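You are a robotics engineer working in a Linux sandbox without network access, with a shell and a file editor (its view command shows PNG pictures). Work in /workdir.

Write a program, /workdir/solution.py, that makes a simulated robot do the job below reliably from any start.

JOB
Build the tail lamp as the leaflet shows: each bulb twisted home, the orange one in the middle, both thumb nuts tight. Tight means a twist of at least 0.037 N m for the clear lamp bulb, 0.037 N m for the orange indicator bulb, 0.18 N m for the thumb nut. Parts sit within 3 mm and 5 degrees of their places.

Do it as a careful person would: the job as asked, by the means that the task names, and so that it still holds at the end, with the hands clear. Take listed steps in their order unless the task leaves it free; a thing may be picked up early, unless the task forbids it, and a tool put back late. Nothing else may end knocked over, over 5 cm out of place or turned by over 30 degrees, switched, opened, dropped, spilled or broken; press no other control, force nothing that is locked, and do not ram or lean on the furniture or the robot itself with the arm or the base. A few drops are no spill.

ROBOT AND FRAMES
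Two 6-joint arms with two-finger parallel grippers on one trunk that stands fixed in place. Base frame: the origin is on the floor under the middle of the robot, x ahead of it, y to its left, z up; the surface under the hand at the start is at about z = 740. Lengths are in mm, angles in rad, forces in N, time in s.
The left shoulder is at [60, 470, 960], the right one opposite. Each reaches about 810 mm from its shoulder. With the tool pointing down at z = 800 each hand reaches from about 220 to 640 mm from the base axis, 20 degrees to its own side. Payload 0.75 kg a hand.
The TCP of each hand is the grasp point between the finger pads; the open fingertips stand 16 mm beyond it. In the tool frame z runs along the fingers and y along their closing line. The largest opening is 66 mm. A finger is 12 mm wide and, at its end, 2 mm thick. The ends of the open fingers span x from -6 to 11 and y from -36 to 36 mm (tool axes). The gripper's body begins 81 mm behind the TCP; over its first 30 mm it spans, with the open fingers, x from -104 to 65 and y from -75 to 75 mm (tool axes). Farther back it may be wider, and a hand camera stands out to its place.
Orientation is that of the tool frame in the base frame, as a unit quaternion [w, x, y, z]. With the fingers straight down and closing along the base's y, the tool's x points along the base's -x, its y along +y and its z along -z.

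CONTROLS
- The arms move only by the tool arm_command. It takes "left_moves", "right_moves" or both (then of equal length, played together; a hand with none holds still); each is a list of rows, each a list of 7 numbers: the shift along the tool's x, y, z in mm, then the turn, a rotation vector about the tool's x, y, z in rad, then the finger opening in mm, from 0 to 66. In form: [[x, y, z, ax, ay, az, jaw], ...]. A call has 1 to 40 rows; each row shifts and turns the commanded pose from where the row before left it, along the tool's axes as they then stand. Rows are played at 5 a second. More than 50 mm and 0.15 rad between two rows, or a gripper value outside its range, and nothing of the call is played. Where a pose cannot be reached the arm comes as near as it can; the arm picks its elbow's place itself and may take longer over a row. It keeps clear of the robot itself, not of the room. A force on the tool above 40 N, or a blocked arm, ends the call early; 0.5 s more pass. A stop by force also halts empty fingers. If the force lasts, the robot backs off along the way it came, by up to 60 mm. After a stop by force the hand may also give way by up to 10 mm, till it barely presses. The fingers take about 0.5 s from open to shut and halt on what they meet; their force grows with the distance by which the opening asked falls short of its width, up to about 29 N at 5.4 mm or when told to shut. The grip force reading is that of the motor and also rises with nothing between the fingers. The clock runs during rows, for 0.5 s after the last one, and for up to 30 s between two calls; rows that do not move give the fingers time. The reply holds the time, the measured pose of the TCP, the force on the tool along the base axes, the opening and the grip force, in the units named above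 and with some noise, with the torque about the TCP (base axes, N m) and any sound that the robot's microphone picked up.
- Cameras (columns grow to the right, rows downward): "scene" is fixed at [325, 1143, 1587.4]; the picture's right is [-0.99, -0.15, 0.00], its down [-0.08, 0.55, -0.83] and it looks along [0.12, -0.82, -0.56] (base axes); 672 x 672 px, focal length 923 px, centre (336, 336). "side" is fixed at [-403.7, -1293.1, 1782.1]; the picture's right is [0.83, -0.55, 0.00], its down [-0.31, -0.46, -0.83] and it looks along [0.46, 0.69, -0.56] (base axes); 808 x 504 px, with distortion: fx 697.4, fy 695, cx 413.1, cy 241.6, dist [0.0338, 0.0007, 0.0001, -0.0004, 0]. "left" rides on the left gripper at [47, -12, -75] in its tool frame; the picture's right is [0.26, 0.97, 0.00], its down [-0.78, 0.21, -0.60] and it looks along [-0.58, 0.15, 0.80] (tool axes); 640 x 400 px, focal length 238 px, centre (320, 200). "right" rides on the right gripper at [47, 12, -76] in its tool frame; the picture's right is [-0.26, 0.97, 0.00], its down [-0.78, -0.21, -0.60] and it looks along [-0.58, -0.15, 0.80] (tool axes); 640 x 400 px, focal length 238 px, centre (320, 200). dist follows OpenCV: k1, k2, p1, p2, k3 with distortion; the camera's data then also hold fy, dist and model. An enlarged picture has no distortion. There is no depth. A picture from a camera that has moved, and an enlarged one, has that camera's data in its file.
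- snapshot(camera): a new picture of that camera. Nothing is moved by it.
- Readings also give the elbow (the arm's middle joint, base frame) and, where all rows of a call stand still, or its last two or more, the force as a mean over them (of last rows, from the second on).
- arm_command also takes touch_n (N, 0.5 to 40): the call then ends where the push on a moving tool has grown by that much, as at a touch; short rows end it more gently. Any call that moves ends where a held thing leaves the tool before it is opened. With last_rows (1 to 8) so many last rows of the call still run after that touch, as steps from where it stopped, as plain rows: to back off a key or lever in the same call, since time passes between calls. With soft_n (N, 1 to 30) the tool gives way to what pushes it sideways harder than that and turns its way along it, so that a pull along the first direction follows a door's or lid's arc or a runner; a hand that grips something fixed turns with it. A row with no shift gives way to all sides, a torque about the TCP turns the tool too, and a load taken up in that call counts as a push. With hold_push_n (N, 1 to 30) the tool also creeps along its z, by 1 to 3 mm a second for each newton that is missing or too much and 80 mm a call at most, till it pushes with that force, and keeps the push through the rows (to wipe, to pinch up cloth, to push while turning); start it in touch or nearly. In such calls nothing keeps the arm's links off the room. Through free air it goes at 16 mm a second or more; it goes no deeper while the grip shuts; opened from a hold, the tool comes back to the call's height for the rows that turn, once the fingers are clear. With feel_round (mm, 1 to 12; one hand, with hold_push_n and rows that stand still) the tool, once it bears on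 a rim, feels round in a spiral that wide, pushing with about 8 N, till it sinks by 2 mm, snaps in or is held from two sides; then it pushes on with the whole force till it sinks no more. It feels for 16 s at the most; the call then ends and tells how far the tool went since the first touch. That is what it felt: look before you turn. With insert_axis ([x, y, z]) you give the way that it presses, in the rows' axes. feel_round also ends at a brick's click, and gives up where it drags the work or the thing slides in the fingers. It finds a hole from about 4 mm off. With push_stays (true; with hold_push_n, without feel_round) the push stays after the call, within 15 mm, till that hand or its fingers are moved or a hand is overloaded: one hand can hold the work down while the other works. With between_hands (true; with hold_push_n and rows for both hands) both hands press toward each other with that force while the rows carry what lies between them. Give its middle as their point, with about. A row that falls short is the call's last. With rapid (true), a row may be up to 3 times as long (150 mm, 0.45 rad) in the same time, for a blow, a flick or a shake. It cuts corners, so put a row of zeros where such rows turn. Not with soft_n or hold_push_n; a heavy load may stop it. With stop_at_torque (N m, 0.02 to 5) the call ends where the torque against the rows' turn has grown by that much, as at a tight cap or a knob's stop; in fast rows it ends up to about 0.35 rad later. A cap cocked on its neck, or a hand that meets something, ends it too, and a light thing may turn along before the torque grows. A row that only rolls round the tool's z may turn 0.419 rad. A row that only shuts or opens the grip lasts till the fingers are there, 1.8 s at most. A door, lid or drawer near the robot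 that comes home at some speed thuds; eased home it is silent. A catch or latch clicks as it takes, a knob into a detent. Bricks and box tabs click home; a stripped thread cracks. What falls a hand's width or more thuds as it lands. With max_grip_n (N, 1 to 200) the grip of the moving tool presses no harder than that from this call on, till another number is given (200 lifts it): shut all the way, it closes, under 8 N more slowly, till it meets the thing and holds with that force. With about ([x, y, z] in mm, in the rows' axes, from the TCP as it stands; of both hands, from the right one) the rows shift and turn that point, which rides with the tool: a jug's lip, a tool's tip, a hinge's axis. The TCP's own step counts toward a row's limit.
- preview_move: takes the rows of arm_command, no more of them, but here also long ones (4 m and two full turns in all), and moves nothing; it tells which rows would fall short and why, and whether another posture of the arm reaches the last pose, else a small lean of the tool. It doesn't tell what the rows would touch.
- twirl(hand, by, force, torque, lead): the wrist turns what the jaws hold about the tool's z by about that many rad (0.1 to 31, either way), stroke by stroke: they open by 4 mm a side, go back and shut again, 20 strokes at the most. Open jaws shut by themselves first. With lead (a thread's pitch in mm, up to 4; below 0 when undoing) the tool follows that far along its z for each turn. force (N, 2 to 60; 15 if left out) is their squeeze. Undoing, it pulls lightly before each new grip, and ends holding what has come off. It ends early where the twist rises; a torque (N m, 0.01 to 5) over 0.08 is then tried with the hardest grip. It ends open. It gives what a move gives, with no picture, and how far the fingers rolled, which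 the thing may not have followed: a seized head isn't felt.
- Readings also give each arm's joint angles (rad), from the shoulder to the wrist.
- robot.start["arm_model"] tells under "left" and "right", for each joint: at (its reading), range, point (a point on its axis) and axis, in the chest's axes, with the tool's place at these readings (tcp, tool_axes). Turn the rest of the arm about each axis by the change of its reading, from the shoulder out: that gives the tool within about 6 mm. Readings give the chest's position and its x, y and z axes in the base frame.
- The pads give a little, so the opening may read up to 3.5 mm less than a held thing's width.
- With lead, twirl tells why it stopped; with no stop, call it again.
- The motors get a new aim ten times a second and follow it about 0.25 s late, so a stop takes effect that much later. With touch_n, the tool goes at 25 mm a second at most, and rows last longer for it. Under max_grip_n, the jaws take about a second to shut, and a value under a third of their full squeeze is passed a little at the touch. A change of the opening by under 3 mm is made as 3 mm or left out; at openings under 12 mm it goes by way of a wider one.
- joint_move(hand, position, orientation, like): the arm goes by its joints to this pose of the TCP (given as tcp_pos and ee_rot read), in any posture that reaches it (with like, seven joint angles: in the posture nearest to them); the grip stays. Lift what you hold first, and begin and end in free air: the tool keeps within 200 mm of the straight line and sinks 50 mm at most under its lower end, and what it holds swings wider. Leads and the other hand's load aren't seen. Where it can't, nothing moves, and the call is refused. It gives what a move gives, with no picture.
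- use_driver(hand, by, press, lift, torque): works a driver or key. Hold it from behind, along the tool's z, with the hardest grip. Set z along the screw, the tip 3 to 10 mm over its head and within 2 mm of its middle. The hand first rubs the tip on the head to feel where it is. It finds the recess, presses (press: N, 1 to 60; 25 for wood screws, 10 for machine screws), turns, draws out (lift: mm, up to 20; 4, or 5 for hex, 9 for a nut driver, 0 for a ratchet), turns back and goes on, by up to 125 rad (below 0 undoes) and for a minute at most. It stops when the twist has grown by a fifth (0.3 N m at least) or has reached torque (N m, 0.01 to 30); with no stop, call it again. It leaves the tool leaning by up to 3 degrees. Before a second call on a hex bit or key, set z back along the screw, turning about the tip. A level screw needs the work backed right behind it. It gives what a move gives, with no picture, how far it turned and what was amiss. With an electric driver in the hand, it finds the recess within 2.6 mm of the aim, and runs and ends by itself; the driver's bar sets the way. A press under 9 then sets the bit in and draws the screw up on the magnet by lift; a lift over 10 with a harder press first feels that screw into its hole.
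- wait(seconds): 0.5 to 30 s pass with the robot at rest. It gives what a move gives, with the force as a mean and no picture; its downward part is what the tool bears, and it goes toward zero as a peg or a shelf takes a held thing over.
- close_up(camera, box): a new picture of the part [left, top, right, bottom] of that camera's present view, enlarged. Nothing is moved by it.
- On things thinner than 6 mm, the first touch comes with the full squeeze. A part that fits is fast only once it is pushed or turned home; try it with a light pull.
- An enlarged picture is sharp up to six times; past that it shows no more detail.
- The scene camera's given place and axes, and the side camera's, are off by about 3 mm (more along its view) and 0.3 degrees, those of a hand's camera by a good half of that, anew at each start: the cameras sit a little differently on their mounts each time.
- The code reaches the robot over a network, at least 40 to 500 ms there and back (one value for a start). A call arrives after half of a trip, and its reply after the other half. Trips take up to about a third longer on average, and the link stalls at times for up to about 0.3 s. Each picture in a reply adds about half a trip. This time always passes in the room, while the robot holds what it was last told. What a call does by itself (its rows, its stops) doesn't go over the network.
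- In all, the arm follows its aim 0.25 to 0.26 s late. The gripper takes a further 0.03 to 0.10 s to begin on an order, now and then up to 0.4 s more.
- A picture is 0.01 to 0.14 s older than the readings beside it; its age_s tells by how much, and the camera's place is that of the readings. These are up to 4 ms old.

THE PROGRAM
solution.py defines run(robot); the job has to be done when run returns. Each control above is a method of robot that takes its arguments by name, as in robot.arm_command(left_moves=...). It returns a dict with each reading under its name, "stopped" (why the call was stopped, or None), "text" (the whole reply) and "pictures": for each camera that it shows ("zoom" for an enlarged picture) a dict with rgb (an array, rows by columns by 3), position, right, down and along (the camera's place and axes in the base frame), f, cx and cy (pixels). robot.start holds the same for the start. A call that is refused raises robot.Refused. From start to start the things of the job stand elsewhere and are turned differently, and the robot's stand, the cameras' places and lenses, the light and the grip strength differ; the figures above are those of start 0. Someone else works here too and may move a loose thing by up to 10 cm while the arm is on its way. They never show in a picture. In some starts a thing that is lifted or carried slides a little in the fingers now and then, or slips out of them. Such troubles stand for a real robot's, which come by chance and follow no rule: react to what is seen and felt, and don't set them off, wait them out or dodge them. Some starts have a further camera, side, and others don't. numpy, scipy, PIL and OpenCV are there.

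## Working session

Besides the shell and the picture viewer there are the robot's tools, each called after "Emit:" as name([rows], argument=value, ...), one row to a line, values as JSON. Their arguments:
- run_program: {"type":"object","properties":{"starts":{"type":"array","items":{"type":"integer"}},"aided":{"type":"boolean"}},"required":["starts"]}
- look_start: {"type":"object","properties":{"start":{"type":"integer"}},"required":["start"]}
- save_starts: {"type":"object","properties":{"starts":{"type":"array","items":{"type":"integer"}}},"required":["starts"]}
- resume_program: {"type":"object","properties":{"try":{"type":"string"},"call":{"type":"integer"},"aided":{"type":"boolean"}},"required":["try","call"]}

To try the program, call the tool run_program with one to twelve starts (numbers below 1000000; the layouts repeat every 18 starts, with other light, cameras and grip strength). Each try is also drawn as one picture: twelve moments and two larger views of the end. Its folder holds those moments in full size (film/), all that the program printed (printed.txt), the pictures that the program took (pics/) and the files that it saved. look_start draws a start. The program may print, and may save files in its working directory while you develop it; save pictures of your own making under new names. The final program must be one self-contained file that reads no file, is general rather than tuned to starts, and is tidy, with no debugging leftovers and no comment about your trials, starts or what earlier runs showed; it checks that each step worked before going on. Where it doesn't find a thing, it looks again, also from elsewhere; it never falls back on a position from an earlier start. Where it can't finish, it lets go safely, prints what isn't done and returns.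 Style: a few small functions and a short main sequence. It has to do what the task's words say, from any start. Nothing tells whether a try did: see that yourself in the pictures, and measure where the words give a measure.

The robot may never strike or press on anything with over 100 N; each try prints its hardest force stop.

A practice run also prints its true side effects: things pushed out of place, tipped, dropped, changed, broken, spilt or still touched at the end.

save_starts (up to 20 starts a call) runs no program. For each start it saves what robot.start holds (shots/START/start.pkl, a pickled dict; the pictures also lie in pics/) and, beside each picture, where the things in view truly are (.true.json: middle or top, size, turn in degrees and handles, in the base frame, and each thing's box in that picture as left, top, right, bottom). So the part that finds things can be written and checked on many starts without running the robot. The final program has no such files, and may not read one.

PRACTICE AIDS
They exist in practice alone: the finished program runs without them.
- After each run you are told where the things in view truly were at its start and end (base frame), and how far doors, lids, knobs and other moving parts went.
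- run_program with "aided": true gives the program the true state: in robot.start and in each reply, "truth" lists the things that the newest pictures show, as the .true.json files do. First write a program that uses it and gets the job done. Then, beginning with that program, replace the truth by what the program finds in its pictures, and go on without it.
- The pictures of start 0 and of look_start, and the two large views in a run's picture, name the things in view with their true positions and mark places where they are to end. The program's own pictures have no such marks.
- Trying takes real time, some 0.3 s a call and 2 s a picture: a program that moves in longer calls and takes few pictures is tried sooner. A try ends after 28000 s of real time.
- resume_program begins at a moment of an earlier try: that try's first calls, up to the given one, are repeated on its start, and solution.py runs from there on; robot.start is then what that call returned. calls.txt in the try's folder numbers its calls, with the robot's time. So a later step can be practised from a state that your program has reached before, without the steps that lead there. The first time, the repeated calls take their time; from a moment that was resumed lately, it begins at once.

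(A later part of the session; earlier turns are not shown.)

```bash
cd /workdir; python3 -c "
import numpy,scipy,cv2,PIL; print(numpy.__version__,scipy.__version__,cv2.__version__,PIL.__version__)
try:
    import matplotlib; print('mpl')
except Exception as e: print(e)
try:
    import torch; print('torch')
except Exception as e: print(e)
"; which gcc g++ cc clang; mkdir -p tmp; python3 - <<'E'
import pickle,json,numpy as np,cv2
ims=[]
for i in range(20):
    s=pickle.load(open(f'shots/{i}/start.pkl','rb'))
    th={}
    for c in s['pictures']:
        for t in json.load(open(f'shots/{i}/pics/000_{c}.true.json'))['things']:
            th[(t['name'],tuple(t['centre']))]=t
    print('---',i,list(s['pictures']), s['pictures']['scene']['position'], s['pictures']['scene']['f'],s['pictures']['scene']['rgb'].shape,s['left_tcp_pos'],s['right_tcp_pos'],s['chest position'])
    for k,t in sorted(th.items()): print('   ',t['name'],t['centre'],t['size'],t['yaw'],t['tilt'],t['foot_top_z'])
E
```

```text
2.3.5 1.16.1 4.12.0 12.3.0
No module named 'matplotlib'
No module named 'torch'
--- 0 ['scene', 'right', 'left', 'side'] [ 325.  1143.  1587.4] 923.2 (672, 672, 3) [328.7, 131.3, 1042.4] [358.5, -214.1, 991.9] [0.0, -0.1, 960.0]
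    bulb block [500.0, -340.0, 748.0] [160.0, 48.0, 17.0] -90.0 0 [740.0, 757.0]
    clear lamp bulb [393.0, -409.0, 751.0] [26.0, 26.0, 48.0] 45.0 80 [732.0, 770.0]
    clear lamp bulb [418.0, -257.0, 751.0] [26.0, 26.0, 48.0] -84.0 80 [732.0, 770.0]
    clear lens [382.0, 74.0, 762.0] [63.0, 63.0, 45.0] 47.0 0 [740.0, 785.0]
    lamp bezel [665.0, -129.0, 744.0] [302.0, 76.0, 9.0] -92.0 0 [740.0, 749.0]
    lamp housing [505.0, 3.0, 763.0] [319.0, 76.0, 46.0] -87.0 0 [740.0, 786.0]
    orange indicator bulb [639.0, -369.0, 751.0] [26.0, 26.0, 48.0] 174.0 80 [732.0, 770.0]
    orange lens [442.0, 394.0, 762.0] [63.0, 63.0, 45.0] -88.0 0 [740.0, 785.0]
    red lens [448.0, 238.0, 762.0] [63.0, 63.0, 45.0] -97.0 0 [740.0, 785.0]
    thumb nut [362.0, -151.0, 748.0] [28.0, 27.0, 16.0] -166.0 0 [740.0, 756.0]
    thumb nut [377.0, -499.0, 748.0] [28.0, 27.0, 16.0] 7.0 0 [740.0, 756.0]
--- 1 ['scene', 'right', 'left', 'side'] [ 283.1  723.5 1495. ] 645.7 (672, 672, 3) [313.1, 166.8, 1065.9] [344.4, -73.1, 1000.9] [-0.0, 0.0, 960.1]
    bulb block [450.0, -240.0, 748.0] [160.0, 48.0, 17.0] -90.0 0 [740.0, 757.0]
    clear lamp bulb [323.0, -134.0, 751.0] [26.0, 26.0, 48.0] -149.0 80 [732.0, 770.0]
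    clear lamp bulb [380.0, -270.0, 751.0] [26.0, 26.0, 48.0] -121.0 80 [730.0, 773.0]
    clear lens [513.0, 346.0, 762.0] [63.0, 63.0, 45.0] 177.0 0 [740.0, 785.0]
    lamp bezel [638.0, 225.0, 744.0] [302.0, 76.0, 9.0] -101.0 0 [740.0, 749.0]
    lamp housing [490.0, 88.0, 763.0] [319.0, 76.0, 46.0] -81.0 0 [740.0, 786.0]
    orange indicator bulb [562.0, -259.0, 751.0] [26.0, 26.0, 48.0] -36.0 80 [732.0, 770.0]
    orange lens [366.0, 192.0, 762.0] [63.0, 63.0, 45.0] 92.0 0 [740.0, 785.0]
    red lens [354.0, 427.0, 762.0] [63.0, 63.0, 45.0] 93.0 0 [740.0, 785.0]
    thumb nut [289.0, -54.0, 748.0] [28.0, 27.0, 16.0] 82.0 0 [740.0, 756.0]
    thumb nut [381.0, 14.0, 748.0] [28.0, 27.0, 16.0] 34.0 0 [740.0, 756.0]
--- 2 ['scene', 'right', 'left', 'side'] [ 819.5 -358.6 1694.4] 548.7 (672, 672, 3) [353.2, 223.9, 1023.2] [333.9, -113.4, 1044.1] [0.0, 0.0, 960.0]
    bulb block [400.0, -190.0, 748.0] [160.0, 48.0, 17.0] -90.0 0 [740.0, 757.0]
    clear lamp bulb [409.0, -345.0, 751.0] [26.0, 26.0, 48.0] -176.0 80 [732.0, 770.0]
    clear lamp bulb [521.0, -235.0, 751.0] [26.0, 26.0, 48.0] 39.0 80 [733.0, 770.0]
    clear lens [466.0, 426.0, 762.0] [63.0, 63.0, 45.0] -12.0 0 [740.0, 785.0]
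    lamp bezel [546.0, 70.0, 744.0] [302.0, 76.0, 9.0] -95.0 0 [740.0, 749.0]
    lamp housing [400.0, 108.0, 763.0] [319.0, 76.0, 46.0] -90.0 0 [740.0, 786.0]
    orange indicator bulb [314.0, -364.0, 751.0] [26.0, 26.0, 48.0] -139.0 80 [732.0, 770.0]
    orange lens [283.0, 342.0, 762.0] [63.0, 63.0, 45.0] -113.0 0 [740.0, 785.0]
    red lens [557.0, 322.0, 762.0] [63.0, 63.0, 45.0] 85.0 0 [740.0, 785.0]
    thumb nut [277.0, -239.0, 748.0] [28.0, 27.0, 16.0] 60.0 0 [740.0, 756.0]
    thumb nut [287.0, 144.0, 748.0] [28.0, 27.0, 16.0] -137.0 0 [740.0, 756.0]
--- 3 ['scene', 'right', 'left', 'side'] [ 360.8  771.3 1476. ] 615.0 (672, 672, 3) [322.5, 146.4, 1058.8] [316.5, -158.3, 1080.8] [0.1, 0.1, 960.0]
    bulb block [350.0, -240.0, 748.0] [160.0, 48.0, 17.0] -90.0 0 [740.0, 757.0]
    clear lamp bulb [247.0, -81.0, 751.0] [26.0, 26.0, 48.0] 81.0 80 [732.0, 770.0]
    clear lamp bulb [432.0, -275.0, 751.0] [26.0, 26.0, 48.0] -44.0 80 [729.0, 774.0]
    clear lens [479.0, 413.0, 762.0] [63.0, 63.0, 45.0] -79.0 0 [740.0, 785.0]
    lamp bezel [481.0, -39.0, 744.0] [302.0, 76.0, 9.0] -104.0 0 [740.0, 749.0]
    lamp housing [244.0, 135.0, 763.0] [319.0, 76.0, 46.0] -85.0 0 [740.0, 786.0]
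    orange indicator bulb [366.0, -409.0, 751.0] [26.0, 26.0, 48.0] -79.0 80 [732.0, 770.0]
    orange lens [430.0, 212.0, 762.0] [63.0, 63.0, 45.0] 178.0 0 [740.0, 785.0]
    red lens [277.0, 430.0, 762.0] [63.0, 63.0, 45.0] -161.0 0 [740.0, 785.0]
    thumb nut [365.0, 1.0, 748.0] [28.0, 27.0, 16.0] 153.0 0 [740.0, 756.0]
    thumb nut [495.0, -258.0, 748.0] [28.0, 27.0, 16.0] 35.0 0 [740.0, 756.0]
--- 4 ['scene', 'right', 'left', 'side'] [ 936.6  -84.3 1609.4] 657.7 (672, 672, 3) [344.1, 78.5, 995.3] [407.0, -303.2, 1004.4] [0.1, 0.0, 960.0]
    bulb block [400.0, -290.0, 748.0] [160.0, 48.0, 17.0] -90.0 0 [740.0, 757.0]
    clear lamp bulb [543.0, -299.0, 751.0] [26.0, 26.0, 48.0] -108.0 80 [732.0, 770.0]
    clear lamp bulb [559.0, -226.0, 751.0] [26.0, 26.0, 48.0] -50.0 80 [732.0, 770.0]
    clear lens [552.0, 239.0, 762.0] [63.0, 63.0, 45.0] -155.0 0 [740.0, 785.0]
    lamp bezel [537.0, 16.0, 744.0] [302.0, 76.0, 9.0] -86.0 0 [740.0, 749.0]
    lamp housing [418.0, 12.0, 763.0] [319.0, 76.0, 46.0] 93.0 0 [740.0, 786.0]
    orange indicator bulb [294.0, -217.0, 751.0] [26.0, 26.0, 48.0] 92.0 80 [732.0, 770.0]
    orange lens [288.0, 198.0, 762.0] [63.0, 63.0, 45.0] -22.0 0 [740.0, 785.0]
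    red lens [355.0, 321.0, 762.0] [63.0, 63.0, 45.0] -31.0 0 [740.0, 785.0]
    thumb nut [274.0, -81.0, 748.0] [28.0, 27.0, 16.0] -150.0 0 [740.0, 756.0]
    thumb nut [300.0, -420.0, 748.0] [28.0, 27.0, 16.0] 44.0 0 [740.0, 756.0]
--- 5 ['scene', 'right', 'left', 'side'] [ 961.2  -63.3 1549.6] 702.5 (672, 672, 3) [343.5, 237.9, 1003.3] [283.5, -54.0, 1064.9] [0.0, 0.2, 959.9]
    bulb block [350.0, -190.0, 748.0] [160.0, 48.0, 17.0] -90.0 0 [740.0, 757.0]
    clear lamp bulb [204.0, -74.0, 751.0] [26.0, 26.0, 48.0] -146.0 80 [732.0, 770.0]
    clear lamp bulb [495.0, -78.0, 751.0] [26.0, 26.0, 48.0] -73.0 80 [732.0, 770.0]
    clear lens [300.0, 346.0, 762.0] [63.0, 63.0, 45.0] 2.0 0 [740.0, 785.0]
    lamp bezel [471.0, 121.0, 744.0] [302.0, 76.0, 9.0] 89.0 0 [740.0, 749.0]
    lamp housing [353.0, 125.0, 763.0] [319.0, 76.0, 46.0] -92.0 0 [740.0, 786.0]
    leaflet [714.0, 129.0, 873.0] [420.0, 193.0, 265.0] -89.0 0 [740.0, 1005.0]
    orange indicator bulb [566.0, -29.0, 751.0] [26.0, 26.0, 48.0] 96.0 80 [733.0, 770.0]
    orange lens [291.0, 456.0, 762.0] [63.0, 63.0, 45.0] 168.0 0 [740.0, 785.0]
    red lens [233.0, 83.0, 762.0] [63.0, 63.0, 45.0] 24.0 0 [740.0, 785.0]
    thumb nut [294.0, -270.0, 748.0] [28.0, 27.0, 16.0] -3.0 0 [740.0, 756.0]
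    thumb nut [526.0, -129.0, 748.0] [28.0, 27.0, 16.0] -95.0 0 [740.0, 756.0]
--- 6 ['scene', 'right', 'left', 'side'] [ 885.   401.  1608.5] 644.0 (672, 672, 3) [376.6, 180.7, 1002.0] [326.8, -132.4, 1002.1] [0.1, -0.1, 959.9]
    bulb block [450.0, -240.0, 748.0] [160.0, 48.0, 17.0] -90.0 0 [740.0, 757.0]
    clear lamp bulb [347.0, 24.0, 751.0] [26.0, 26.0, 48.0] 59.0 80 [733.0, 770.0]
    clear lamp bulb [580.0, -399.0, 751.0] [26.0, 26.0, 48.0] 54.0 80 [733.0, 770.0]
    clear lens [436.0, 373.0, 762.0] [63.0, 63.0, 45.0] 20.0 0 [740.0, 785.0]
    lamp bezel [563.0, 223.0, 744.0] [302.0, 76.0, 9.0] 82.0 0 [740.0, 749.0]
    lamp housing [450.0, 58.0, 763.0] [319.0, 76.0, 46.0] -90.0 0 [740.0, 786.0]
    orange indicator bulb [377.0, -171.0, 751.0] [26.0, 26.0, 48.0] -67.0 80 [732.0, 770.0]
    orange lens [312.0, 267.0, 762.0] [63.0, 63.0, 45.0] 167.0 0 [740.0, 785.0]
    red lens [327.0, 176.0, 762.0] [63.0, 63.0, 45.0] -98.0 0 [740.0, 785.0]
    thumb nut [520.0, -140.0, 748.0] [28.0, 27.0, 16.0] -150.0 0 [740.0, 756.0]
    thumb nut [607.0, -235.0, 748.0] [28.0, 27.0, 16.0] -138.0 0 [740.0, 756.0]
--- 7 ['scene', 'right', 'left', 'side'] [ 379.8  684.5 1435.1] 668.3 (672, 672, 3) [351.1, 35.7, 987.1] [352.8, -277.6, 985.8] [-0.1, 0.0, 960.1]
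    bulb block [350.0, -340.0, 748.0] [160.0, 48.0, 17.0] -90.0 0 [740.0, 757.0]
    clear lamp bulb [268.0, -521.0, 751.0] [26.0, 26.0, 48.0] -93.0 80 [732.0, 770.0]
    clear lamp bulb [585.0, -114.0, 751.0] [26.0, 26.0, 48.0] 39.0 80 [730.0, 773.0]
    clear lens [473.0, 317.0, 762.0] [63.0, 63.0, 45.0] -11.0 0 [740.0, 785.0]
    lamp bezel [479.0, -130.0, 744.0] [302.0, 76.0, 9.0] -94.0 0 [740.0, 749.0]
    lamp housing [317.0, -62.0, 763.0] [319.0, 76.0, 46.0] 76.0 0 [740.0, 786.0]
    leaflet [752.0, -32.0, 873.0] [420.0, 193.0, 265.0] -100.0 0 [740.0, 1005.0]
    orange indicator bulb [275.0, -263.0, 751.0] [26.0, 26.0, 48.0] 42.0 80 [732.0, 770.0]
    orange lens [271.0, 207.0, 762.0] [63.0, 63.0, 45.0] 20.0 0 [740.0, 785.0]
    red lens [241.0, 305.0, 762.0] [63.0, 63.0, 45.0] 71.0 0 [740.0, 785.0]
    thumb nut [236.0, -392.0, 748.0] [28.0, 27.0, 16.0] 141.0 0 [740.0, 756.0]
    thumb nut [240.0, -335.0, 748.0] [28.0, 27.0, 16.0] -50.0 0 [740.0, 756.0]
--- 8 ['scene', 'right', 'left', 'side'] [ 231.4  877.7 1348.5] 736.2 (672, 672, 3) [318.2, 155.8, 1032.8] [281.0, -67.2, 1077.1] [-0.1, 0.2, 960.1]
    bulb block [400.0, -240.0, 748.0] [160.0, 48.0, 17.0] -90.0 0 [740.0, 757.0]
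    clear lamp bulb [253.0, -165.0, 751.0] [26.0, 26.0, 48.0] -151.0 80 [732.0, 770.0]
    clear lamp bulb [326.0, -200.0, 751.0] [26.0, 26.0, 48.0] 58.0 80 [734.0, 768.0]
    clear lens [523.0, 311.0, 762.0] [63.0, 63.0, 45.0] -145.0 0 [740.0, 785.0]
    lamp bezel [535.0, 64.0, 744.0] [302.0, 76.0, 9.0] 100.0 0 [740.0, 749.0]
    lamp housing [404.0, 37.0, 763.0] [319.0, 76.0, 46.0] -87.0 0 [740.0, 786.0]
    orange indicator bulb [557.0, -161.0, 751.0] [26.0, 26.0, 48.0] -5.0 80 [729.0, 774.0]
    orange lens [299.0, 367.0, 762.0] [63.0, 63.0, 45.0] -176.0 0 [740.0, 785.0]
    red lens [273.0, 81.0, 762.0] [63.0, 63.0, 45.0] -25.0 0 [740.0, 785.0]
    thumb nut [281.0, -26.0, 748.0] [28.0, 27.0, 16.0] 122.0 0 [740.0, 756.0]
    thumb nut [471.0, -177.0, 748.0] [28.0, 27.0, 16.0] -129.0 0 [740.0, 756.0]
--- 9 ['scene', 'right', 'left', 'side'] [1093.4 -224.3 1464.3] 589.5 (672, 672, 3) [334.8, 111.4, 1000.4] [373.9, -185.1, 1018.0] [0.1, -0.0, 959.9]
    bulb block [384.0, -211.0, 748.0] [160.0, 48.0, 17.0] -68.0 0 [740.0, 757.0]
    clear lamp bulb [274.0, -92.0, 751.0] [26.0, 26.0, 48.0] -171.0 80 [732.0, 770.0]
    clear lamp bulb [288.0, 103.0, 751.0] [26.0, 26.0, 48.0] 87.0 80 [732.0, 770.0]
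    clear lens [521.0, 428.0, 762.0] [63.0, 63.0, 45.0] 133.0 0 [740.0, 785.0]
    lamp bezel [563.0, 7.0, 744.0] [302.0, 76.0, 9.0] -99.0 0 [740.0, 749.0]
    lamp housing [407.0, 106.0, 763.0] [319.0, 76.0, 46.0] -95.0 0 [740.0, 786.0]
    orange indicator bulb [445.0, -284.0, 751.0] [26.0, 26.0, 48.0] 40.0 80 [732.0, 770.0]
    orange lens [270.0, 300.0, 762.0] [63.0, 63.0, 45.0] 0.0 0 [740.0, 785.0]
    red lens [573.0, 291.0, 762.0] [63.0, 63.0, 45.0] -19.0 0 [740.0, 785.0]
    thumb nut [390.0, -422.0, 748.0] [28.0, 27.0, 16.0] -142.0 0 [740.0, 756.0]
    thumb nut [524.0, -208.0, 748.0] [28.0, 27.0, 16.0] 148.0 0 [740.0, 756.0]
--- 10 ['scene', 'right', 'left', 'side'] [ 357.6 -736.7 1470.9] 681.7 (672, 672, 3) [365.9, 202.3, 1004.0] [341.3, -86.6, 1032.7] [0.1, 0.0, 960.0]
    bulb block [400.0, -290.0, 748.0] [160.0, 48.0, 17.0] -90.0 0 [740.0, 757.0]
    clear lamp bulb [308.0, -406.0, 751.0] [26.0, 26.0, 48.0] 108.0 80 [729.0, 774.0]
    clear lamp bulb [552.0, -198.0, 751.0] [26.0, 26.0, 48.0] -138.0 80 [732.0, 770.0]
    clear lens [399.0, 303.0, 762.0] [63.0, 63.0, 45.0] 180.0 0 [740.0, 785.0]
    lamp bezel [549.0, 190.0, 744.0] [302.0, 76.0, 9.0] 91.0 0 [740.0, 749.0]
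    lamp housing [408.0, 12.0, 763.0] [319.0, 76.0, 46.0] -96.0 0 [740.0, 786.0]
    orange indicator bulb [494.0, -142.0, 751.0] [26.0, 26.0, 48.0] -125.0 80 [732.0, 770.0]
    orange lens [271.0, 101.0, 762.0] [63.0, 63.0, 45.0] 84.0 0 [740.0, 785.0]
    red lens [354.0, 449.0, 762.0] [63.0, 63.0, 45.0] -112.0 0 [740.0, 785.0]
    thumb nut [282.0, -41.0, 748.0] [28.0, 27.0, 16.0] 138.0 0 [740.0, 756.0]
    thumb nut [551.0, -39.0, 748.0] [28.0, 27.0, 16.0] -149.0 0 [740.0, 756.0]
--- 11 ['scene', 'right', 'left', 'side'] [ 233.2  730.3 1452.8] 764.3 (672, 672, 3) [347.3, 59.1, 1007.5] [400.4, -223.5, 1007.3] [0.0, -0.1, 959.9]
    bulb block [450.0, -340.0, 748.0] [160.0, 48.0, 17.0] -90.0 0 [740.0, 757.0]
    clear lamp bulb [314.0, -85.0, 751.0] [26.0, 26.0, 48.0] 123.0 80 [730.0, 773.0]
    clear lamp bulb [444.0, -234.0, 751.0] [26.0, 26.0, 48.0] 139.0 80 [732.0, 770.0]
    clear lens [527.0, 350.0, 762.0] [63.0, 63.0, 45.0] 75.0 0 [740.0, 785.0]
    lamp bezel [615.0, -82.0, 744.0] [302.0, 76.0, 9.0] 96.0 0 [740.0, 749.0]
    lamp housing [458.0, -41.0, 763.0] [319.0, 76.0, 46.0] -93.0 0 [740.0, 786.0]
    orange indicator bulb [657.0, -311.0, 751.0] [26.0, 26.0, 48.0] 2.0 80 [733.0, 770.0]
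    orange lens [437.0, 190.0, 762.0] [63.0, 63.0, 45.0] 4.0 0 [740.0, 785.0]
    red lens [641.0, 141.0, 762.0] [63.0, 63.0, 45.0] -64.0 0 [740.0, 785.0]
    thumb nut [299.0, -170.0, 748.0] [28.0, 27.0, 16.0] -88.0 0 [740.0, 756.0]
    thumb nut [347.0, -286.0, 748.0] [28.0, 27.0, 16.0] 153.0 0 [740.0, 756.0]
--- 12 ['scene', 'right', 'left', 'side'] [ 225.1 -703.1 1461.6] 669.8 (672, 672, 3) [358.4, 215.6, 1029.7] [329.3, -125.4, 1012.7] [-0.1, 0.0, 960.0]
    bulb block [450.0, -240.0, 748.0] [160.0, 48.0, 17.0] -90.0 0 [740.0, 757.0]
    clear lamp bulb [337.0, -230.0, 751.0] [26.0, 26.0, 48.0] -55.0 80 [732.0, 770.0]
    clear lamp bulb [459.0, -397.0, 751.0] [26.0, 26.0, 48.0] -83.0 80 [732.0, 770.0]
    clear lens [367.0, 424.0, 762.0] [63.0, 63.0, 45.0] 93.0 0 [740.0, 785.0]
    lamp bezel [583.0, 156.0, 744.0] [302.0, 76.0, 9.0] 87.0 0 [740.0, 749.0]
    lamp housing [415.0, 50.0, 763.0] [319.0, 76.0, 46.0] 116.0 0 [740.0, 786.0]
    orange indicator bulb [596.0, -114.0, 751.0] [26.0, 26.0, 48.0] -110.0 80 [732.0, 770.0]
    orange lens [332.0, 262.0, 762.0] [63.0, 63.0, 45.0] -2.0 0 [740.0, 785.0]
    red lens [477.0, 330.0, 762.0] [63.0, 63.0, 45.0] -94.0 0 [740.0, 785.0]
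    thumb nut [542.0, -177.0, 748.0] [28.0, 27.0, 16.0] 71.0 0 [740.0, 756.0]
    thumb nut [555.0, -229.0, 748.0] [28.0, 27.0, 16.0] -169.0 0 [740.0, 756.0]
--- 13 ['scene', 'right', 'left', 'side'] [-196.   656.9 1961.7] 853.1 (672, 672, 3) [340.2, 96.3, 1023.2] [304.3, -181.1, 1082.9] [-0.1, -0.1, 960.0]
    bulb block [350.0, -340.0, 748.0] [160.0, 48.0, 17.0] -90.0 0 [740.0, 757.0]
    clear lamp bulb [252.0, -68.0, 751.0] [26.0, 26.0, 48.0] 131.0 80 [732.0, 770.0]
    clear lamp bulb [432.0, -346.0, 751.0] [26.0, 26.0, 48.0] -86.0 80 [732.0, 770.0]
    clear lens [356.0, 253.0, 762.0] [63.0, 63.0, 45.0] -4.0 0 [740.0, 785.0]
    lamp bezel [490.0, -13.0, 744.0] [302.0, 76.0, 9.0] -89.0 0 [740.0, 749.0]
    lamp housing [365.0, 19.0, 763.0] [319.0, 76.0, 46.0] 80.0 0 [740.0, 786.0]
    leaflet [724.0, 47.0, 873.0] [420.0, 193.0, 265.0] -81.0 0 [740.0, 1005.0]
    orange indicator bulb [223.0, -365.0, 751.0] [26.0, 26.0, 48.0] -130.0 80 [732.0, 770.0]
    orange lens [326.0, 375.0, 762.0] [63.0, 63.0, 45.0] -172.0 0 [740.0, 785.0]
    red lens [236.0, 176.0, 762.0] [63.0, 63.0, 45.0] 76.0 0 [740.0, 785.0]
    thumb nut [381.0, -186.0, 748.0] [28.0, 27.0, 16.0] 6.0 0 [740.0, 756.0]
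    thumb nut [413.0, -256.0, 748.0] [28.0, 27.0, 16.0] 156.0 0 [740.0, 756.0]
--- 14 ['scene', 'right', 'left', 'side'] [ 159.3  805.7 1368.1] 710.9 (672, 672, 3) [321.2, 148.1, 1042.2] [327.6, -132.9, 1037.0] [0.1, -0.2, 959.9]
    bulb block [450.0, -140.0, 748.0] [160.0, 48.0, 17.0] -90.0 0 [740.0, 757.0]
    clear lamp bulb [321.0, 113.0, 751.0] [26.0, 26.0, 48.0] -87.0 80 [732.0, 770.0]
    clear lamp bulb [527.0, 223.0, 751.0] [26.0, 26.0, 48.0] 89.0 80 [730.0, 773.0]
    clear lens [642.0, 273.0, 762.0] [63.0, 63.0, 45.0] -165.0 0 [740.0, 785.0]
    lamp bezel [622.0, 56.0, 744.0] [302.0, 76.0, 9.0] -86.0 0 [740.0, 749.0]
    lamp housing [429.0, 125.0, 763.0] [319.0, 76.0, 46.0] -90.0 0 [740.0, 786.0]
    orange indicator bulb [330.0, -256.0, 751.0] [26.0, 26.0, 48.0] -61.0 80 [732.0, 770.0]
    orange lens [413.0, 375.0, 762.0] [63.0, 63.0, 45.0] -180.0 0 [740.0, 785.0]
    red lens [499.0, 376.0, 762.0] [63.0, 63.0, 45.0] 7.0 0 [740.0, 785.0]
    thumb nut [302.0, -163.0, 748.0] [28.0, 27.0, 16.0] -85.0 0 [740.0, 756.0]
    thumb nut [528.0, 45.0, 748.0] [28.0, 27.0, 16.0] 17.0 0 [740.0, 756.0]
--- 15 ['scene', 'right', 'left', 'side'] [ 143.6 -720.1 1435.5] 708.9 (672, 672, 3) [344.1, 81.4, 1039.0] [322.7, -143.2, 1027.7] [-0.0, -0.1, 959.9]
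    bulb block [440.0, -257.0, 748.0] [160.0, 48.0, 17.0] -95.0 0 [740.0, 757.0]
    clear lamp bulb [258.0, -398.0, 751.0] [26.0, 26.0, 48.0] 174.0 80 [732.0, 770.0]
    clear lamp bulb [334.0, -243.0, 751.0] [26.0, 26.0, 48.0] -19.0 80 [732.0, 771.0]
    clear lens [523.0, 265.0, 762.0] [63.0, 63.0, 45.0] 24.0 0 [740.0, 785.0]
    lamp bezel [526.0, 10.0, 744.0] [302.0, 76.0, 9.0] -89.0 0 [740.0, 749.0]
    lamp housing [359.0, 22.0, 763.0] [319.0, 76.0, 46.0] 72.0 0 [740.0, 786.0]
    leaflet [702.0, -12.0, 873.0] [420.0, 193.0, 265.0] -91.0 0 [740.0, 1005.0]
    orange indicator bulb [460.0, -351.0, 751.0] [26.0, 26.0, 48.0] -30.0 80 [732.0, 770.0]
    orange lens [380.0, 393.0, 762.0] [63.0, 63.0, 45.0] 80.0 0 [740.0, 785.0]
    red lens [314.0, 295.0, 762.0] [63.0, 63.0, 45.0] -73.0 0 [740.0, 785.0]
    thumb nut [263.0, -303.0, 748.0] [28.0, 27.0, 16.0] 49.0 0 [740.0, 756.0]
    thumb nut [588.0, -307.0, 748.0] [28.0, 27.0, 16.0] 93.0 0 [740.0, 756.0]
--- 16 ['scene', 'right', 'left', 'side'] [  56.6 -696.9 1644.6] 636.4 (672, 672, 3) [288.9, -8.5, 1035.2] [306.7, -320.9, 983.6] [-0.1, 0.0, 960.1]
    bulb block [350.0, -390.0, 748.0] [160.0, 48.0, 17.0] -90.0 0 [740.0, 757.0]
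    clear lamp bulb [411.0, -279.0, 751.0] [26.0, 26.0, 48.0] -72.0 80 [732.0, 770.0]
    clear lamp bulb [436.0, -405.0, 751.0] [26.0, 26.0, 48.0] -106.0 80 [732.0, 770.0]
    clear lens [478.0, 168.0, 762.0] [63.0, 63.0, 45.0] -150.0 0 [740.0, 785.0]
    lamp bezel [513.0, -82.0, 744.0] [302.0, 76.0, 9.0] -88.0 0 [740.0, 749.0]
    lamp housing [301.0, -32.0, 763.0] [319.0, 76.0, 46.0] 116.0 0 [740.0, 786.0]
    orange indicator bulb [252.0, -261.0, 751.0] [26.0, 26.0, 48.0] 122.0 80 [732.0, 770.0]
    orange lens [259.0, 254.0, 762.0] [63.0, 63.0, 45.0] 160.0 0 [740.0, 785.0]
    red lens [369.0, 195.0, 762.0] [63.0, 63.0, 45.0] -87.0 0 [740.0, 785.0]
    thumb nut [240.0, -541.0, 748.0] [28.0, 27.0, 16.0] 80.0 0 [740.0, 756.0]
    thumb nut [287.0, -365.0, 748.0] [28.0, 27.0, 16.0] 89.0 0 [740.0, 756.0]
--- 17 ['scene', 'right', 'left', 'side'] [ 153.8  831.7 1505.9] 707.1 (672, 672, 3) [358.7, 260.8, 1056.7] [349.4, -34.7, 983.2] [-0.0, 0.0, 960.1]
    bulb block [350.0, -190.0, 748.0] [160.0, 48.0, 17.0] -90.0 0 [740.0, 757.0]
    clear lamp bulb [219.0, -233.0, 751.0] [26.0, 26.0, 48.0] 145.0 80 [732.0, 770.0]
    clear lamp bulb [240.0, -142.0, 751.0] [26.0, 26.0, 48.0] 78.0 80 [732.0, 770.0]
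    clear lens [355.0, 481.0, 762.0] [63.0, 63.0, 45.0] -108.0 0 [740.0, 785.0]
    lamp bezel [534.0, -21.0, 744.0] [302.0, 76.0, 9.0] 89.0 0 [740.0, 749.0]
    lamp housing [344.0, 152.0, 763.0] [319.0, 76.0, 46.0] 76.0 0 [740.0, 786.0]
    leaflet [743.0, 113.0, 873.0] [420.0, 193.0, 265.0] -86.0 0 [740.0, 1005.0]
    orange indicator bulb [447.0, -107.0, 751.0] [26.0, 26.0, 48.0] -27.0 80 [732.0, 770.0]
    orange lens [263.0, 496.0, 762.0] [63.0, 63.0, 45.0] 0.0 0 [740.0, 785.0]
    red lens [508.0, 383.0, 762.0] [63.0, 63.0, 45.0] 19.0 0 [740.0, 785.0]
    thumb nut [228.0, 23.0, 748.0] [28.0, 27.0, 16.0] 31.0 0 [740.0, 756.0]
    thumb nut [367.0, -54.0, 748.0] [28.0, 27.0, 16.0] -22.0 0 [740.0, 756.0]
--- 18 ['scene', 'right', 'left', 'side'] [ 437.1  587.4 1724.4] 640.0 (672, 672, 3) [327.8, 133.3, 1035.1] [356.4, -217.6, 1010.8] [0.0, 0.3, 960.2]
    bulb block [500.0, -340.0, 748.0] [160.0, 48.0, 17.0] -90.0 0 [740.0, 757.0]
    clear lamp bulb [393.0, -409.0, 751.0] [26.0, 26.0, 48.0] 45.0 80 [732.0, 770.0]
    clear lamp bulb [418.0, -257.0, 751.0] [26.0, 26.0, 48.0] -84.0 80 [732.0, 770.0]
    clear lens [382.0, 74.0, 762.0] [63.0, 63.0, 45.0] 47.0 0 [740.0, 785.0]
    lamp bezel [665.0, -129.0, 744.0] [302.0, 76.0, 9.0] -92.0 0 [740.0, 749.0]
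    lamp housing [505.0, 3.0, 763.0] [319.0, 76.0, 46.0] -87.0 0 [740.0, 786.0]
    orange indicator bulb [639.0, -369.0, 751.0] [26.0, 26.0, 48.0] 174.0 80 [732.0, 770.0]
    orange lens [442.0, 394.0, 762.0] [63.0, 63.0, 45.0] -88.0 0 [740.0, 785.0]
    red lens [448.0, 238.0, 762.0] [63.0, 63.0, 45.0] -97.0 0 [740.0, 785.0]
    thumb nut [362.0, -151.0, 748.0] [28.0, 27.0, 16.0] -166.0 0 [740.0, 756.0]
    thumb nut [377.0, -499.0, 748.0] [28.0, 27.0, 16.0] 7.0 0 [740.0, 756.0]
--- 19 ['scene', 'right', 'left', 'side'] [  82.4  737.5 1380.6] 764.5 (672, 672, 3) [358.7, 215.0, 995.5] [344.2, -73.6, 1003.9] [-0.1, 0.1, 960.0]
    bulb block [450.0, -240.0, 748.0] [160.0, 48.0, 17.0] -90.0 0 [740.0, 757.0]
    clear lamp bulb [323.0, -134.0, 751.0] [26.0, 26.0, 48.0] -149.0 80 [732.0, 770.0]
    clear lamp bulb [380.0, -270.0, 751.0] [26.0, 26.0, 48.0] -121.0 80 [730.0, 773.0]
    clear lens [513.0, 346.0, 762.0] [63.0, 63.0, 45.0] 177.0 0 [740.0, 785.0]
    lamp bezel [638.0, 225.0, 744.0] [302.0, 76.0, 9.0] -101.0 0 [740.0, 749.0]
    lamp housing [490.0, 88.0, 763.0] [319.0, 76.0, 46.0] -81.0 0 [740.0, 786.0]
    orange indicator bulb [562.0, -259.0, 751.0] [26.0, 26.0, 48.0] -36.0 80 [732.0, 770.0]
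    orange lens [366.0, 192.0, 762.0] [63.0, 63.0, 45.0] 92.0 0 [740.0, 785.0]
    red lens [354.0, 427.0, 762.0] [63.0, 63.0, 45.0] 93.0 0 [740.0, 785.0]
    thumb nut [289.0, -54.0, 748.0] [28.0, 27.0, 16.0] 82.0 0 [740.0, 756.0]
    thumb nut [381.0, 14.0, 748.0] [28.0, 27.0, 16.0] 34.0 0 [740.0, 756.0]which: no gcc in (/usr/local/sbin:/usr/local/bin:/usr/sbin:/usr/bin:/sbin:/bin)
which: no g++ in (/usr/local/sbin:/usr/local/bin:/usr/sbin:/usr/bin:/sbin:/bin)
which: no cc in (/usr/local/sbin:/usr/local/bin:/usr/sbin:/usr/bin:/sbin:/bin)
which: no clang in (/usr/local/sbin:/usr/local/bin:/usr/sbin:/usr/bin:/sbin:/bin)
```

```bash
cd /workdir; python3 - <<'E'
import cv2,numpy as np
def mont(fs,cols,out,sc=1):
    ims=[cv2.resize(cv2.imread(f),None,fx=sc,fy=sc,interpolation=cv2.INTER_AREA) for f in fs]
    h=max(i.shape[0] for i in ims);w=max(i.shape[1] for i in ims)
    rows=(len(ims)+cols-1)//cols
    M=np.zeros((rows*h,cols*w,3),np.uint8)
    for k,i in enumerate(ims): M[k//cols*h:k//cols*h+i.shape[0],k%cols*w:k%cols*w+i.shape[1]]=i
    cv2.imwrite(out,M)
mont([f'shots/{i}/pics/000_scene.png' for i in [1,2,4,5,12,13]],3,'tmp/m1.png',0.9)
E
```

```text
(no output)
```

View /workdir/tmp/m1.png

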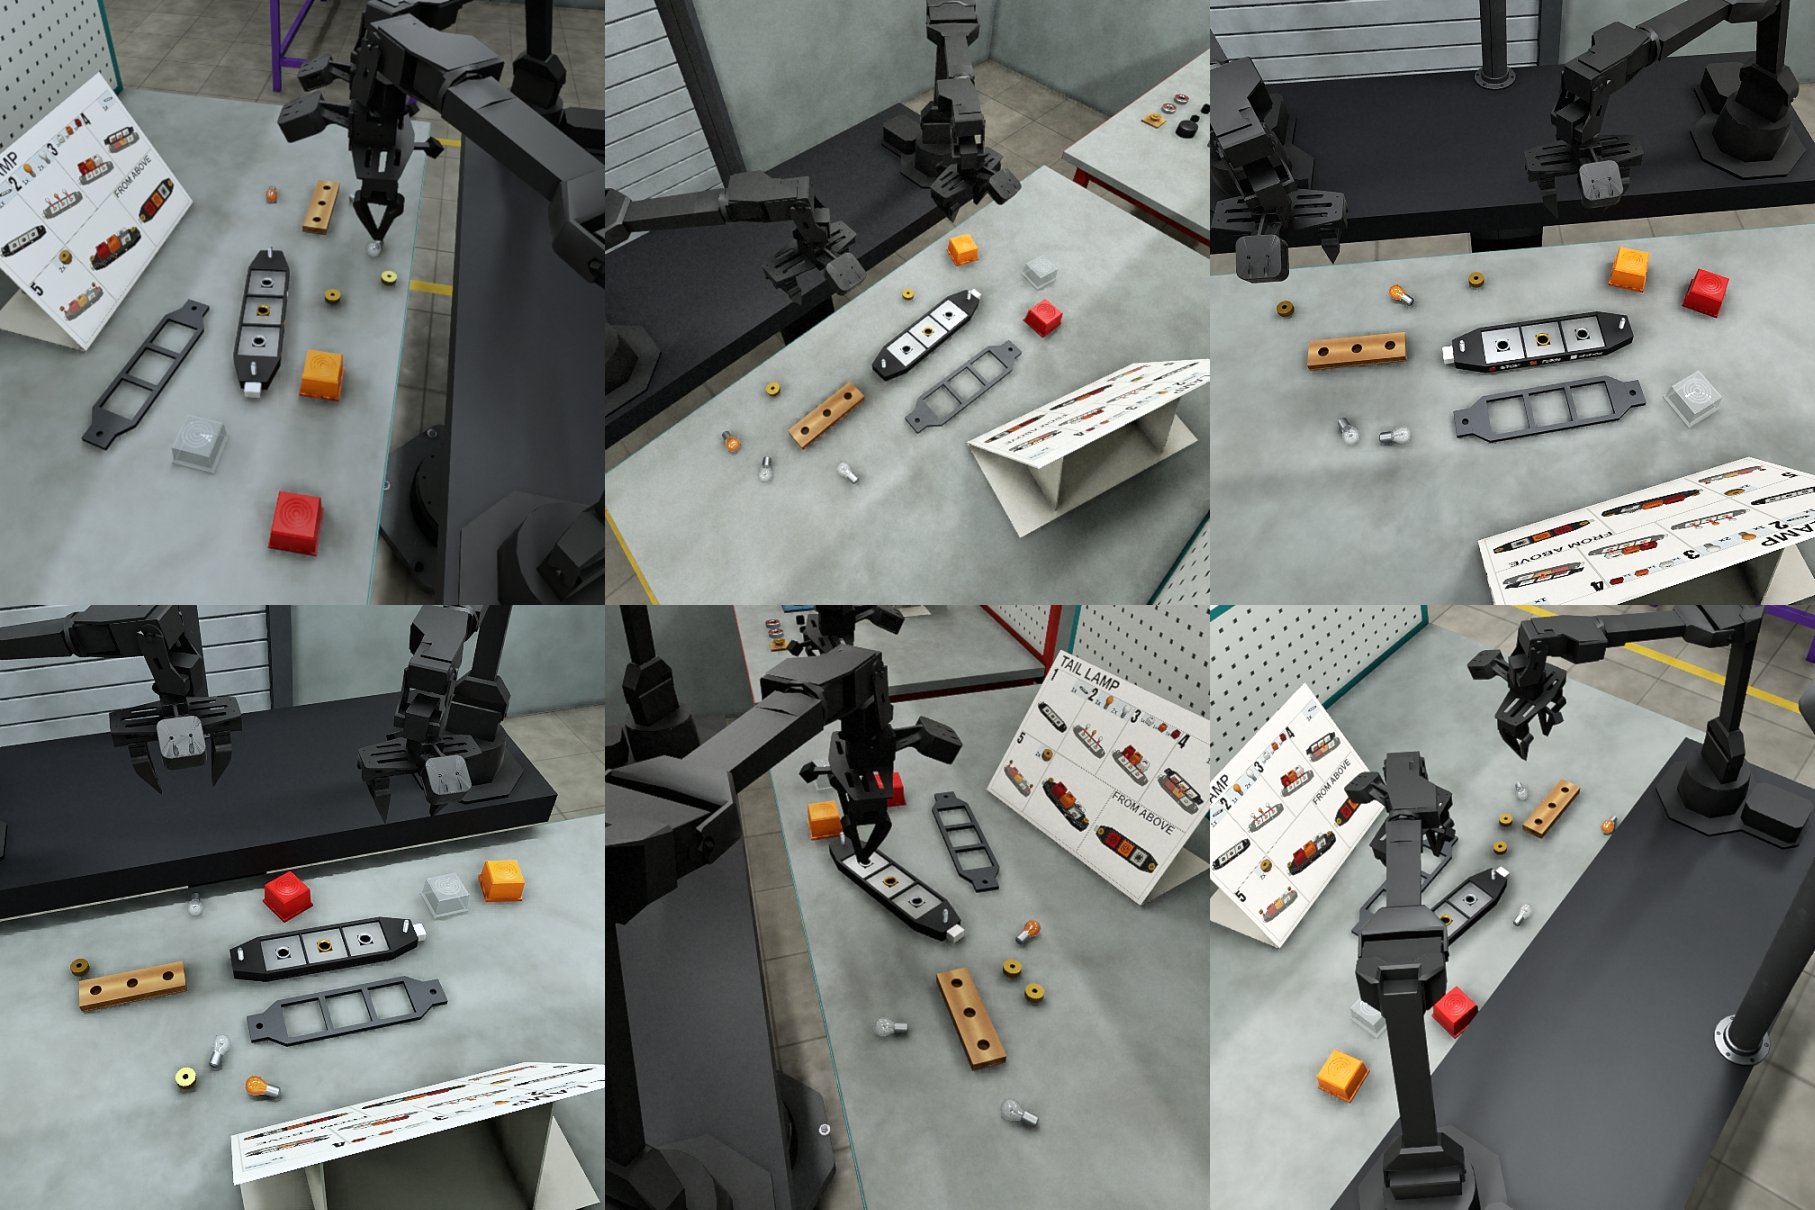

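```bash
cd /workdir; cat > solution.py <<'E'
import numpy as np, cv2
def run(robot):
    s=robot.start
    print(s.keys())
    print(s.get('truth'))
    def cu(cam,box,name):
        r=robot.close_up(camera=cam,box=box)
        p=r['pictures']['zoom']
        print(name,{k:(v if k!='rgb' else v.shape) for k,v in p.items()}); print(r['text'])
        cv2.imwrite(name+'.png',p['rgb'][:,:,::-1])
    cu('side',[485,85,645,245],'leaf')
    cu('scene',[270,300,420,450],'hous')
    cu('scene',[335,230,447,342],'bulbs')
    cu('scene',[200,240,350,390],'bez')
    cu('side',[440,250,580,370],'bulbs2')
    print([m for m in dir(robot)])
E
```

```text
(no output)
```

Emit:
run_program(starts=[0], aided=true)

```text
start 0: the program ran to its end; ended at 2 s after 5 calls; force stops 0; side effects: none; picture: runs/002_start0/film.png
truly, at the start (base frame, mm): lamp housing middle [505.0, 3.0, 763.0], turned -87.0 degrees; red lens middle [448.0, 238.0, 762.0], turned -97.0 degrees; orange lens middle [442.0, 394.0, 762.0], turned -88.0 degrees; clear lens middle [382.0, 74.0, 762.0], turned 47.0 degrees; lamp bezel middle [665.0, -129.0, 744.0], turned -92.0 degrees; clear lamp bulb middle [393.0, -409.0, 751.0], turned 45.0 degrees; orange indicator bulb middle [639.0, -369.0, 751.0], turned 174.0 degrees; clear lamp bulb middle [418.0, -257.0, 751.0], turned -84.0 degrees; thumb nut middle [362.0, -151.0, 748.0], turned -166.0 degrees; thumb nut middle [377.0, -499.0, 748.0], turned 7.0 degrees; bulb block middle [500.0, -340.0, 748.0], turned -90.0 degrees
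truly, at the end (base frame, mm): lamp housing middle [505.0, 3.0, 763.0], turned -87.0 degrees; red lens middle [448.0, 238.0, 762.0], turned -97.0 degrees; orange lens middle [442.0, 394.0, 762.0], turned -88.0 degrees; clear lens middle [382.0, 74.0, 762.0], turned 47.0 degrees; lamp bezel middle [665.0, -129.0, 744.0], turned -92.0 degrees; clear lamp bulb middle [393.0, -409.0, 751.0], turned 45.0 degrees; orange indicator bulb middle [639.0, -369.0, 751.0], turned 174.0 degrees; clear lamp bulb middle [418.0, -257.0, 751.0], turned -84.0 degrees; thumb nut middle [362.0, -151.0, 748.0], turned -166.0 degrees; thumb nut middle [377.0, -499.0, 748.0], turned 7.0 degrees; bulb block middle [500.0, -340.0, 748.0], turned -90.0 degrees
-84.0, 'tilt': 80, 'foot_top_z': [732.0, 770.0]}, {'name': 'thumb nut', 'centre': [362.0, -151.0, 748.0], 'size': [28.0, 27.0, 16.0], 'yaw': -166.0, 'tilt': 0, 'foot_top_z': [740.0, 756.0]}, {'name': 'thumb nut', 'centre': [377.0, -499.0, 748.0], 'size': [28.0, 27.0, 16.0], 'yaw': 7.0, 'tilt': 0, 'foot_top_z': [740.0, 756.0]}, {'name': 'bulb block', 'centre': [500.0, -340.0, 748.0], 'size': [160.0, 48.0, 17.0], 'yaw': -90.0, 'tilt': 0, 'foot_top_z': [740.0, 757.0]}]
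leaf {'position': array([ -403.7, -1293.1,  1782.1]), 'right': array([ 0.832 , -0.5548,  0.    ]), 'down': array([-0.3089, -0.4632, -0.8307]), 'along': array([ 0.4609,  0.6911, -0.5567]), 'f': 2205.0, 'cx': -75.0, 'cy': 495.7, 'age_s': 0.098, 'rgb': (507, 808, 3)}
3.16 times; it has an f, cx and cy of its own
hous {'position': array([ 325. , 1143. , 1587.4]), 'right': array([-0.989 , -0.1478,  0.    ]), 'down': array([-0.0821,  0.5495, -0.8315]), 'along': array([ 0.1229, -0.8223, -0.5556]), 'f': 4135.7, 'cx': 295.7, 'cy': 161.3, 'age_s': 0.105, 'rgb': (672, 672, 3)}
4.48 times; it has an f, cx and cy of its own
bulbs {'position': array([ 325. , 1143. , 1587.4]), 'right': array([-0.989 , -0.1478,  0.    ]), 'down': array([-0.0821,  0.5495, -0.8315]), 'along': array([ 0.1229, -0.8223, -0.5556]), 'f': 5538.9, 'cx': 6.0, 'cy': 636.0, 'age_s': 0.109, 'rgb': (672, 672, 3)}
6.00 times; it has an f, cx and cy of its own
bez {'position': array([ 325. , 1143. , 1587.4]), 'right': array([-0.989 , -0.1478,  0.    ]), 'down': array([-0.0821,  0.5495, -0.8315]), 'along': array([ 0.1229, -0.8223, -0.5556]), 'f': 4135.7, 'cx': 609.3, 'cy': 430.1, 'age_s': 0.11, 'rgb': (672, 672, 3)}
4.48 times; it has an f, cx and cy of its own
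bulbs2 {'position': array([ -403.7, -1293.1,  1782.1]), 'right': array([ 0.832 , -0.5548,  0.    ]), 'down': array([-0.3089, -0.4632, -0.8307]), 'along': array([ 0.4609,  0.6911, -0.5567]), 'f': 2938.9, 'cx': -3.9, 'cy': -35.7, 'age_s': 0.109, 'rgb': (507, 808, 3)}
4.21 times; it has an f, cx and cy of its own
['Refused', '__class__', '__copy__', '__deepcopy__', '__delattr__', '__dict__', '__dir__', '__doc__', '__eq__', '__firstlineno__', '__format__', '__ge__', '__getattr__', '__getattribute__', '__getstate__', '__gt__', '__hash__', '__init__', '__init_subclass__', '__le__', '__lt__', '__module__', '__ne__', '__new__', '__reduce__', '__reduce_ex__', '__repr__', '__setattr__', '__sizeof__', '__static_attributes__', '__str__', '__subclasshook__', '__weakref__', '_answer', '_n', 'start']
```

```bash
cd /workdir; ls -R runs/002_start0; cat runs/002_start0/calls.txt; head -c 1200 runs/002_start0/printed.txt
```

```text
runs/002_start0:
bez.png
bulbs.png
bulbs2.png
calls.txt
film
film.png
hous.png
leaf.png
pics
printed.txt
solution.py

runs/002_start0/film:
00_0s.png
01_0s.png
02_0s.png
03_0s.png
04_0s.png
05_0s.png
06_2s.png
07_2s.png
08_2s.png
09_2s.png
10_2s.png
11_2s.png

runs/002_start0/pics:
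000_left.json
000_left.png
000_right.json
000_right.png
000_scene.json
000_scene.png
000_side.json
000_side.png
001_zoom.json
001_zoom.png
002_zoom.json
002_zoom.png
003_zoom.json
003_zoom.png
004_zoom.json
004_zoom.png
005_zoom.json
005_zoom.png
1 0.2 s close_up
2 0.6 s close_up
3 0.9 s close_up
4 1.4 s close_up
5 1.7 s close_up
dict_keys(['stopped', 'text', 'time_s', 'left_tcp_pos', 'left_ee_rot', 'left_force', 'left_moment', 'left_width', 'left_grip_force', 'left_joint angles', 'left_elbow', 'right_tcp_pos', 'right_ee_rot', 'right_force', 'right_moment', 'right_width', 'right_grip_force', 'right_joint angles', 'right_elbow', 'chest position', 'chest axes', 'truth', 'pictures', 'arm_model'])
[{'name': 'lamp housing', 'centre': [505.0, 3.0, 763.0], 'size': [319.0, 76.0, 46.0], 'yaw': -87.0, 'tilt': 0, 'foot_top_z': [740.0, 786.0]}, {'name': 'red lens', 'centre': [448.0, 238.0, 762.0], 'size': [63.0, 63.0, 45.0], 'yaw': -97.0, 'tilt': 0, 'foot_top_z': [740.0, 785.0]}, {'name': 'orange lens', 'centre': [442.0, 394.0, 762.0], 'size': [63.0, 63.0, 45.0], 'yaw': -88.0, 'tilt': 0, 'foot_top_z': [740.0, 785.0]}, {'name': 'clear lens', 'centre': [382.0, 74.0, 762.0], 'size': [63.0, 63.0, 45.0], 'yaw': 47.0, 'tilt': 0, 'foot_top_z': [740.0, 785.0]}, {'name': 'lamp bezel', 'centre': [665.0, -129.0, 744.0], 'size': [302.0, 76.0, 9.0], 'yaw': -92.0, 'tilt': 0, 'foot_top_z': [740.0, 749.0]}, {'name': 'clear lamp bulb', 'centre': [393.0, -409.0, 751.0], 'size': [26.0, 26.0, 48.0], 'yaw': 45.0, 'tilt': 80, 'foot_top_z': 
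```

View /workdir/runs/002_start0/leaf.png

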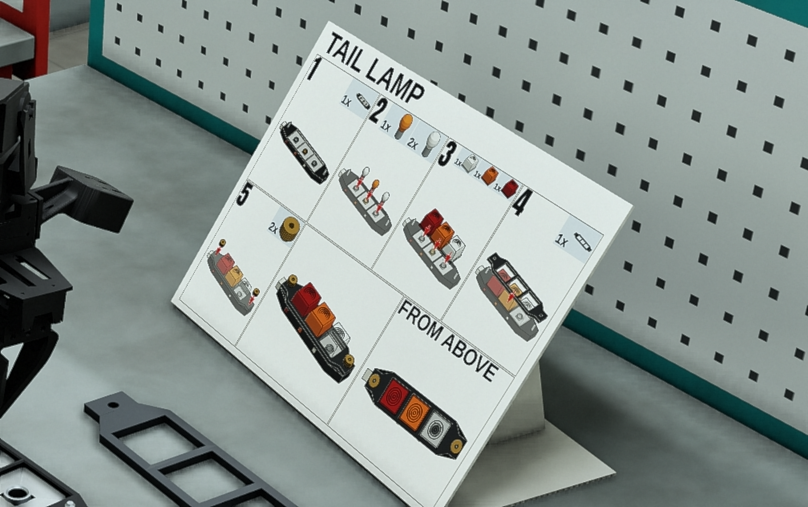

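View /workdir/runs/002_start0/hous.png

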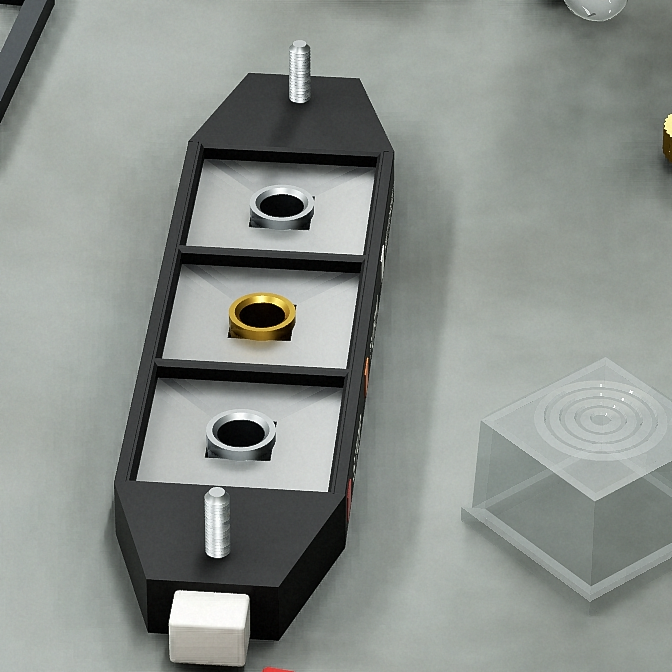

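View /workdir/runs/002_start0/bulbs.png

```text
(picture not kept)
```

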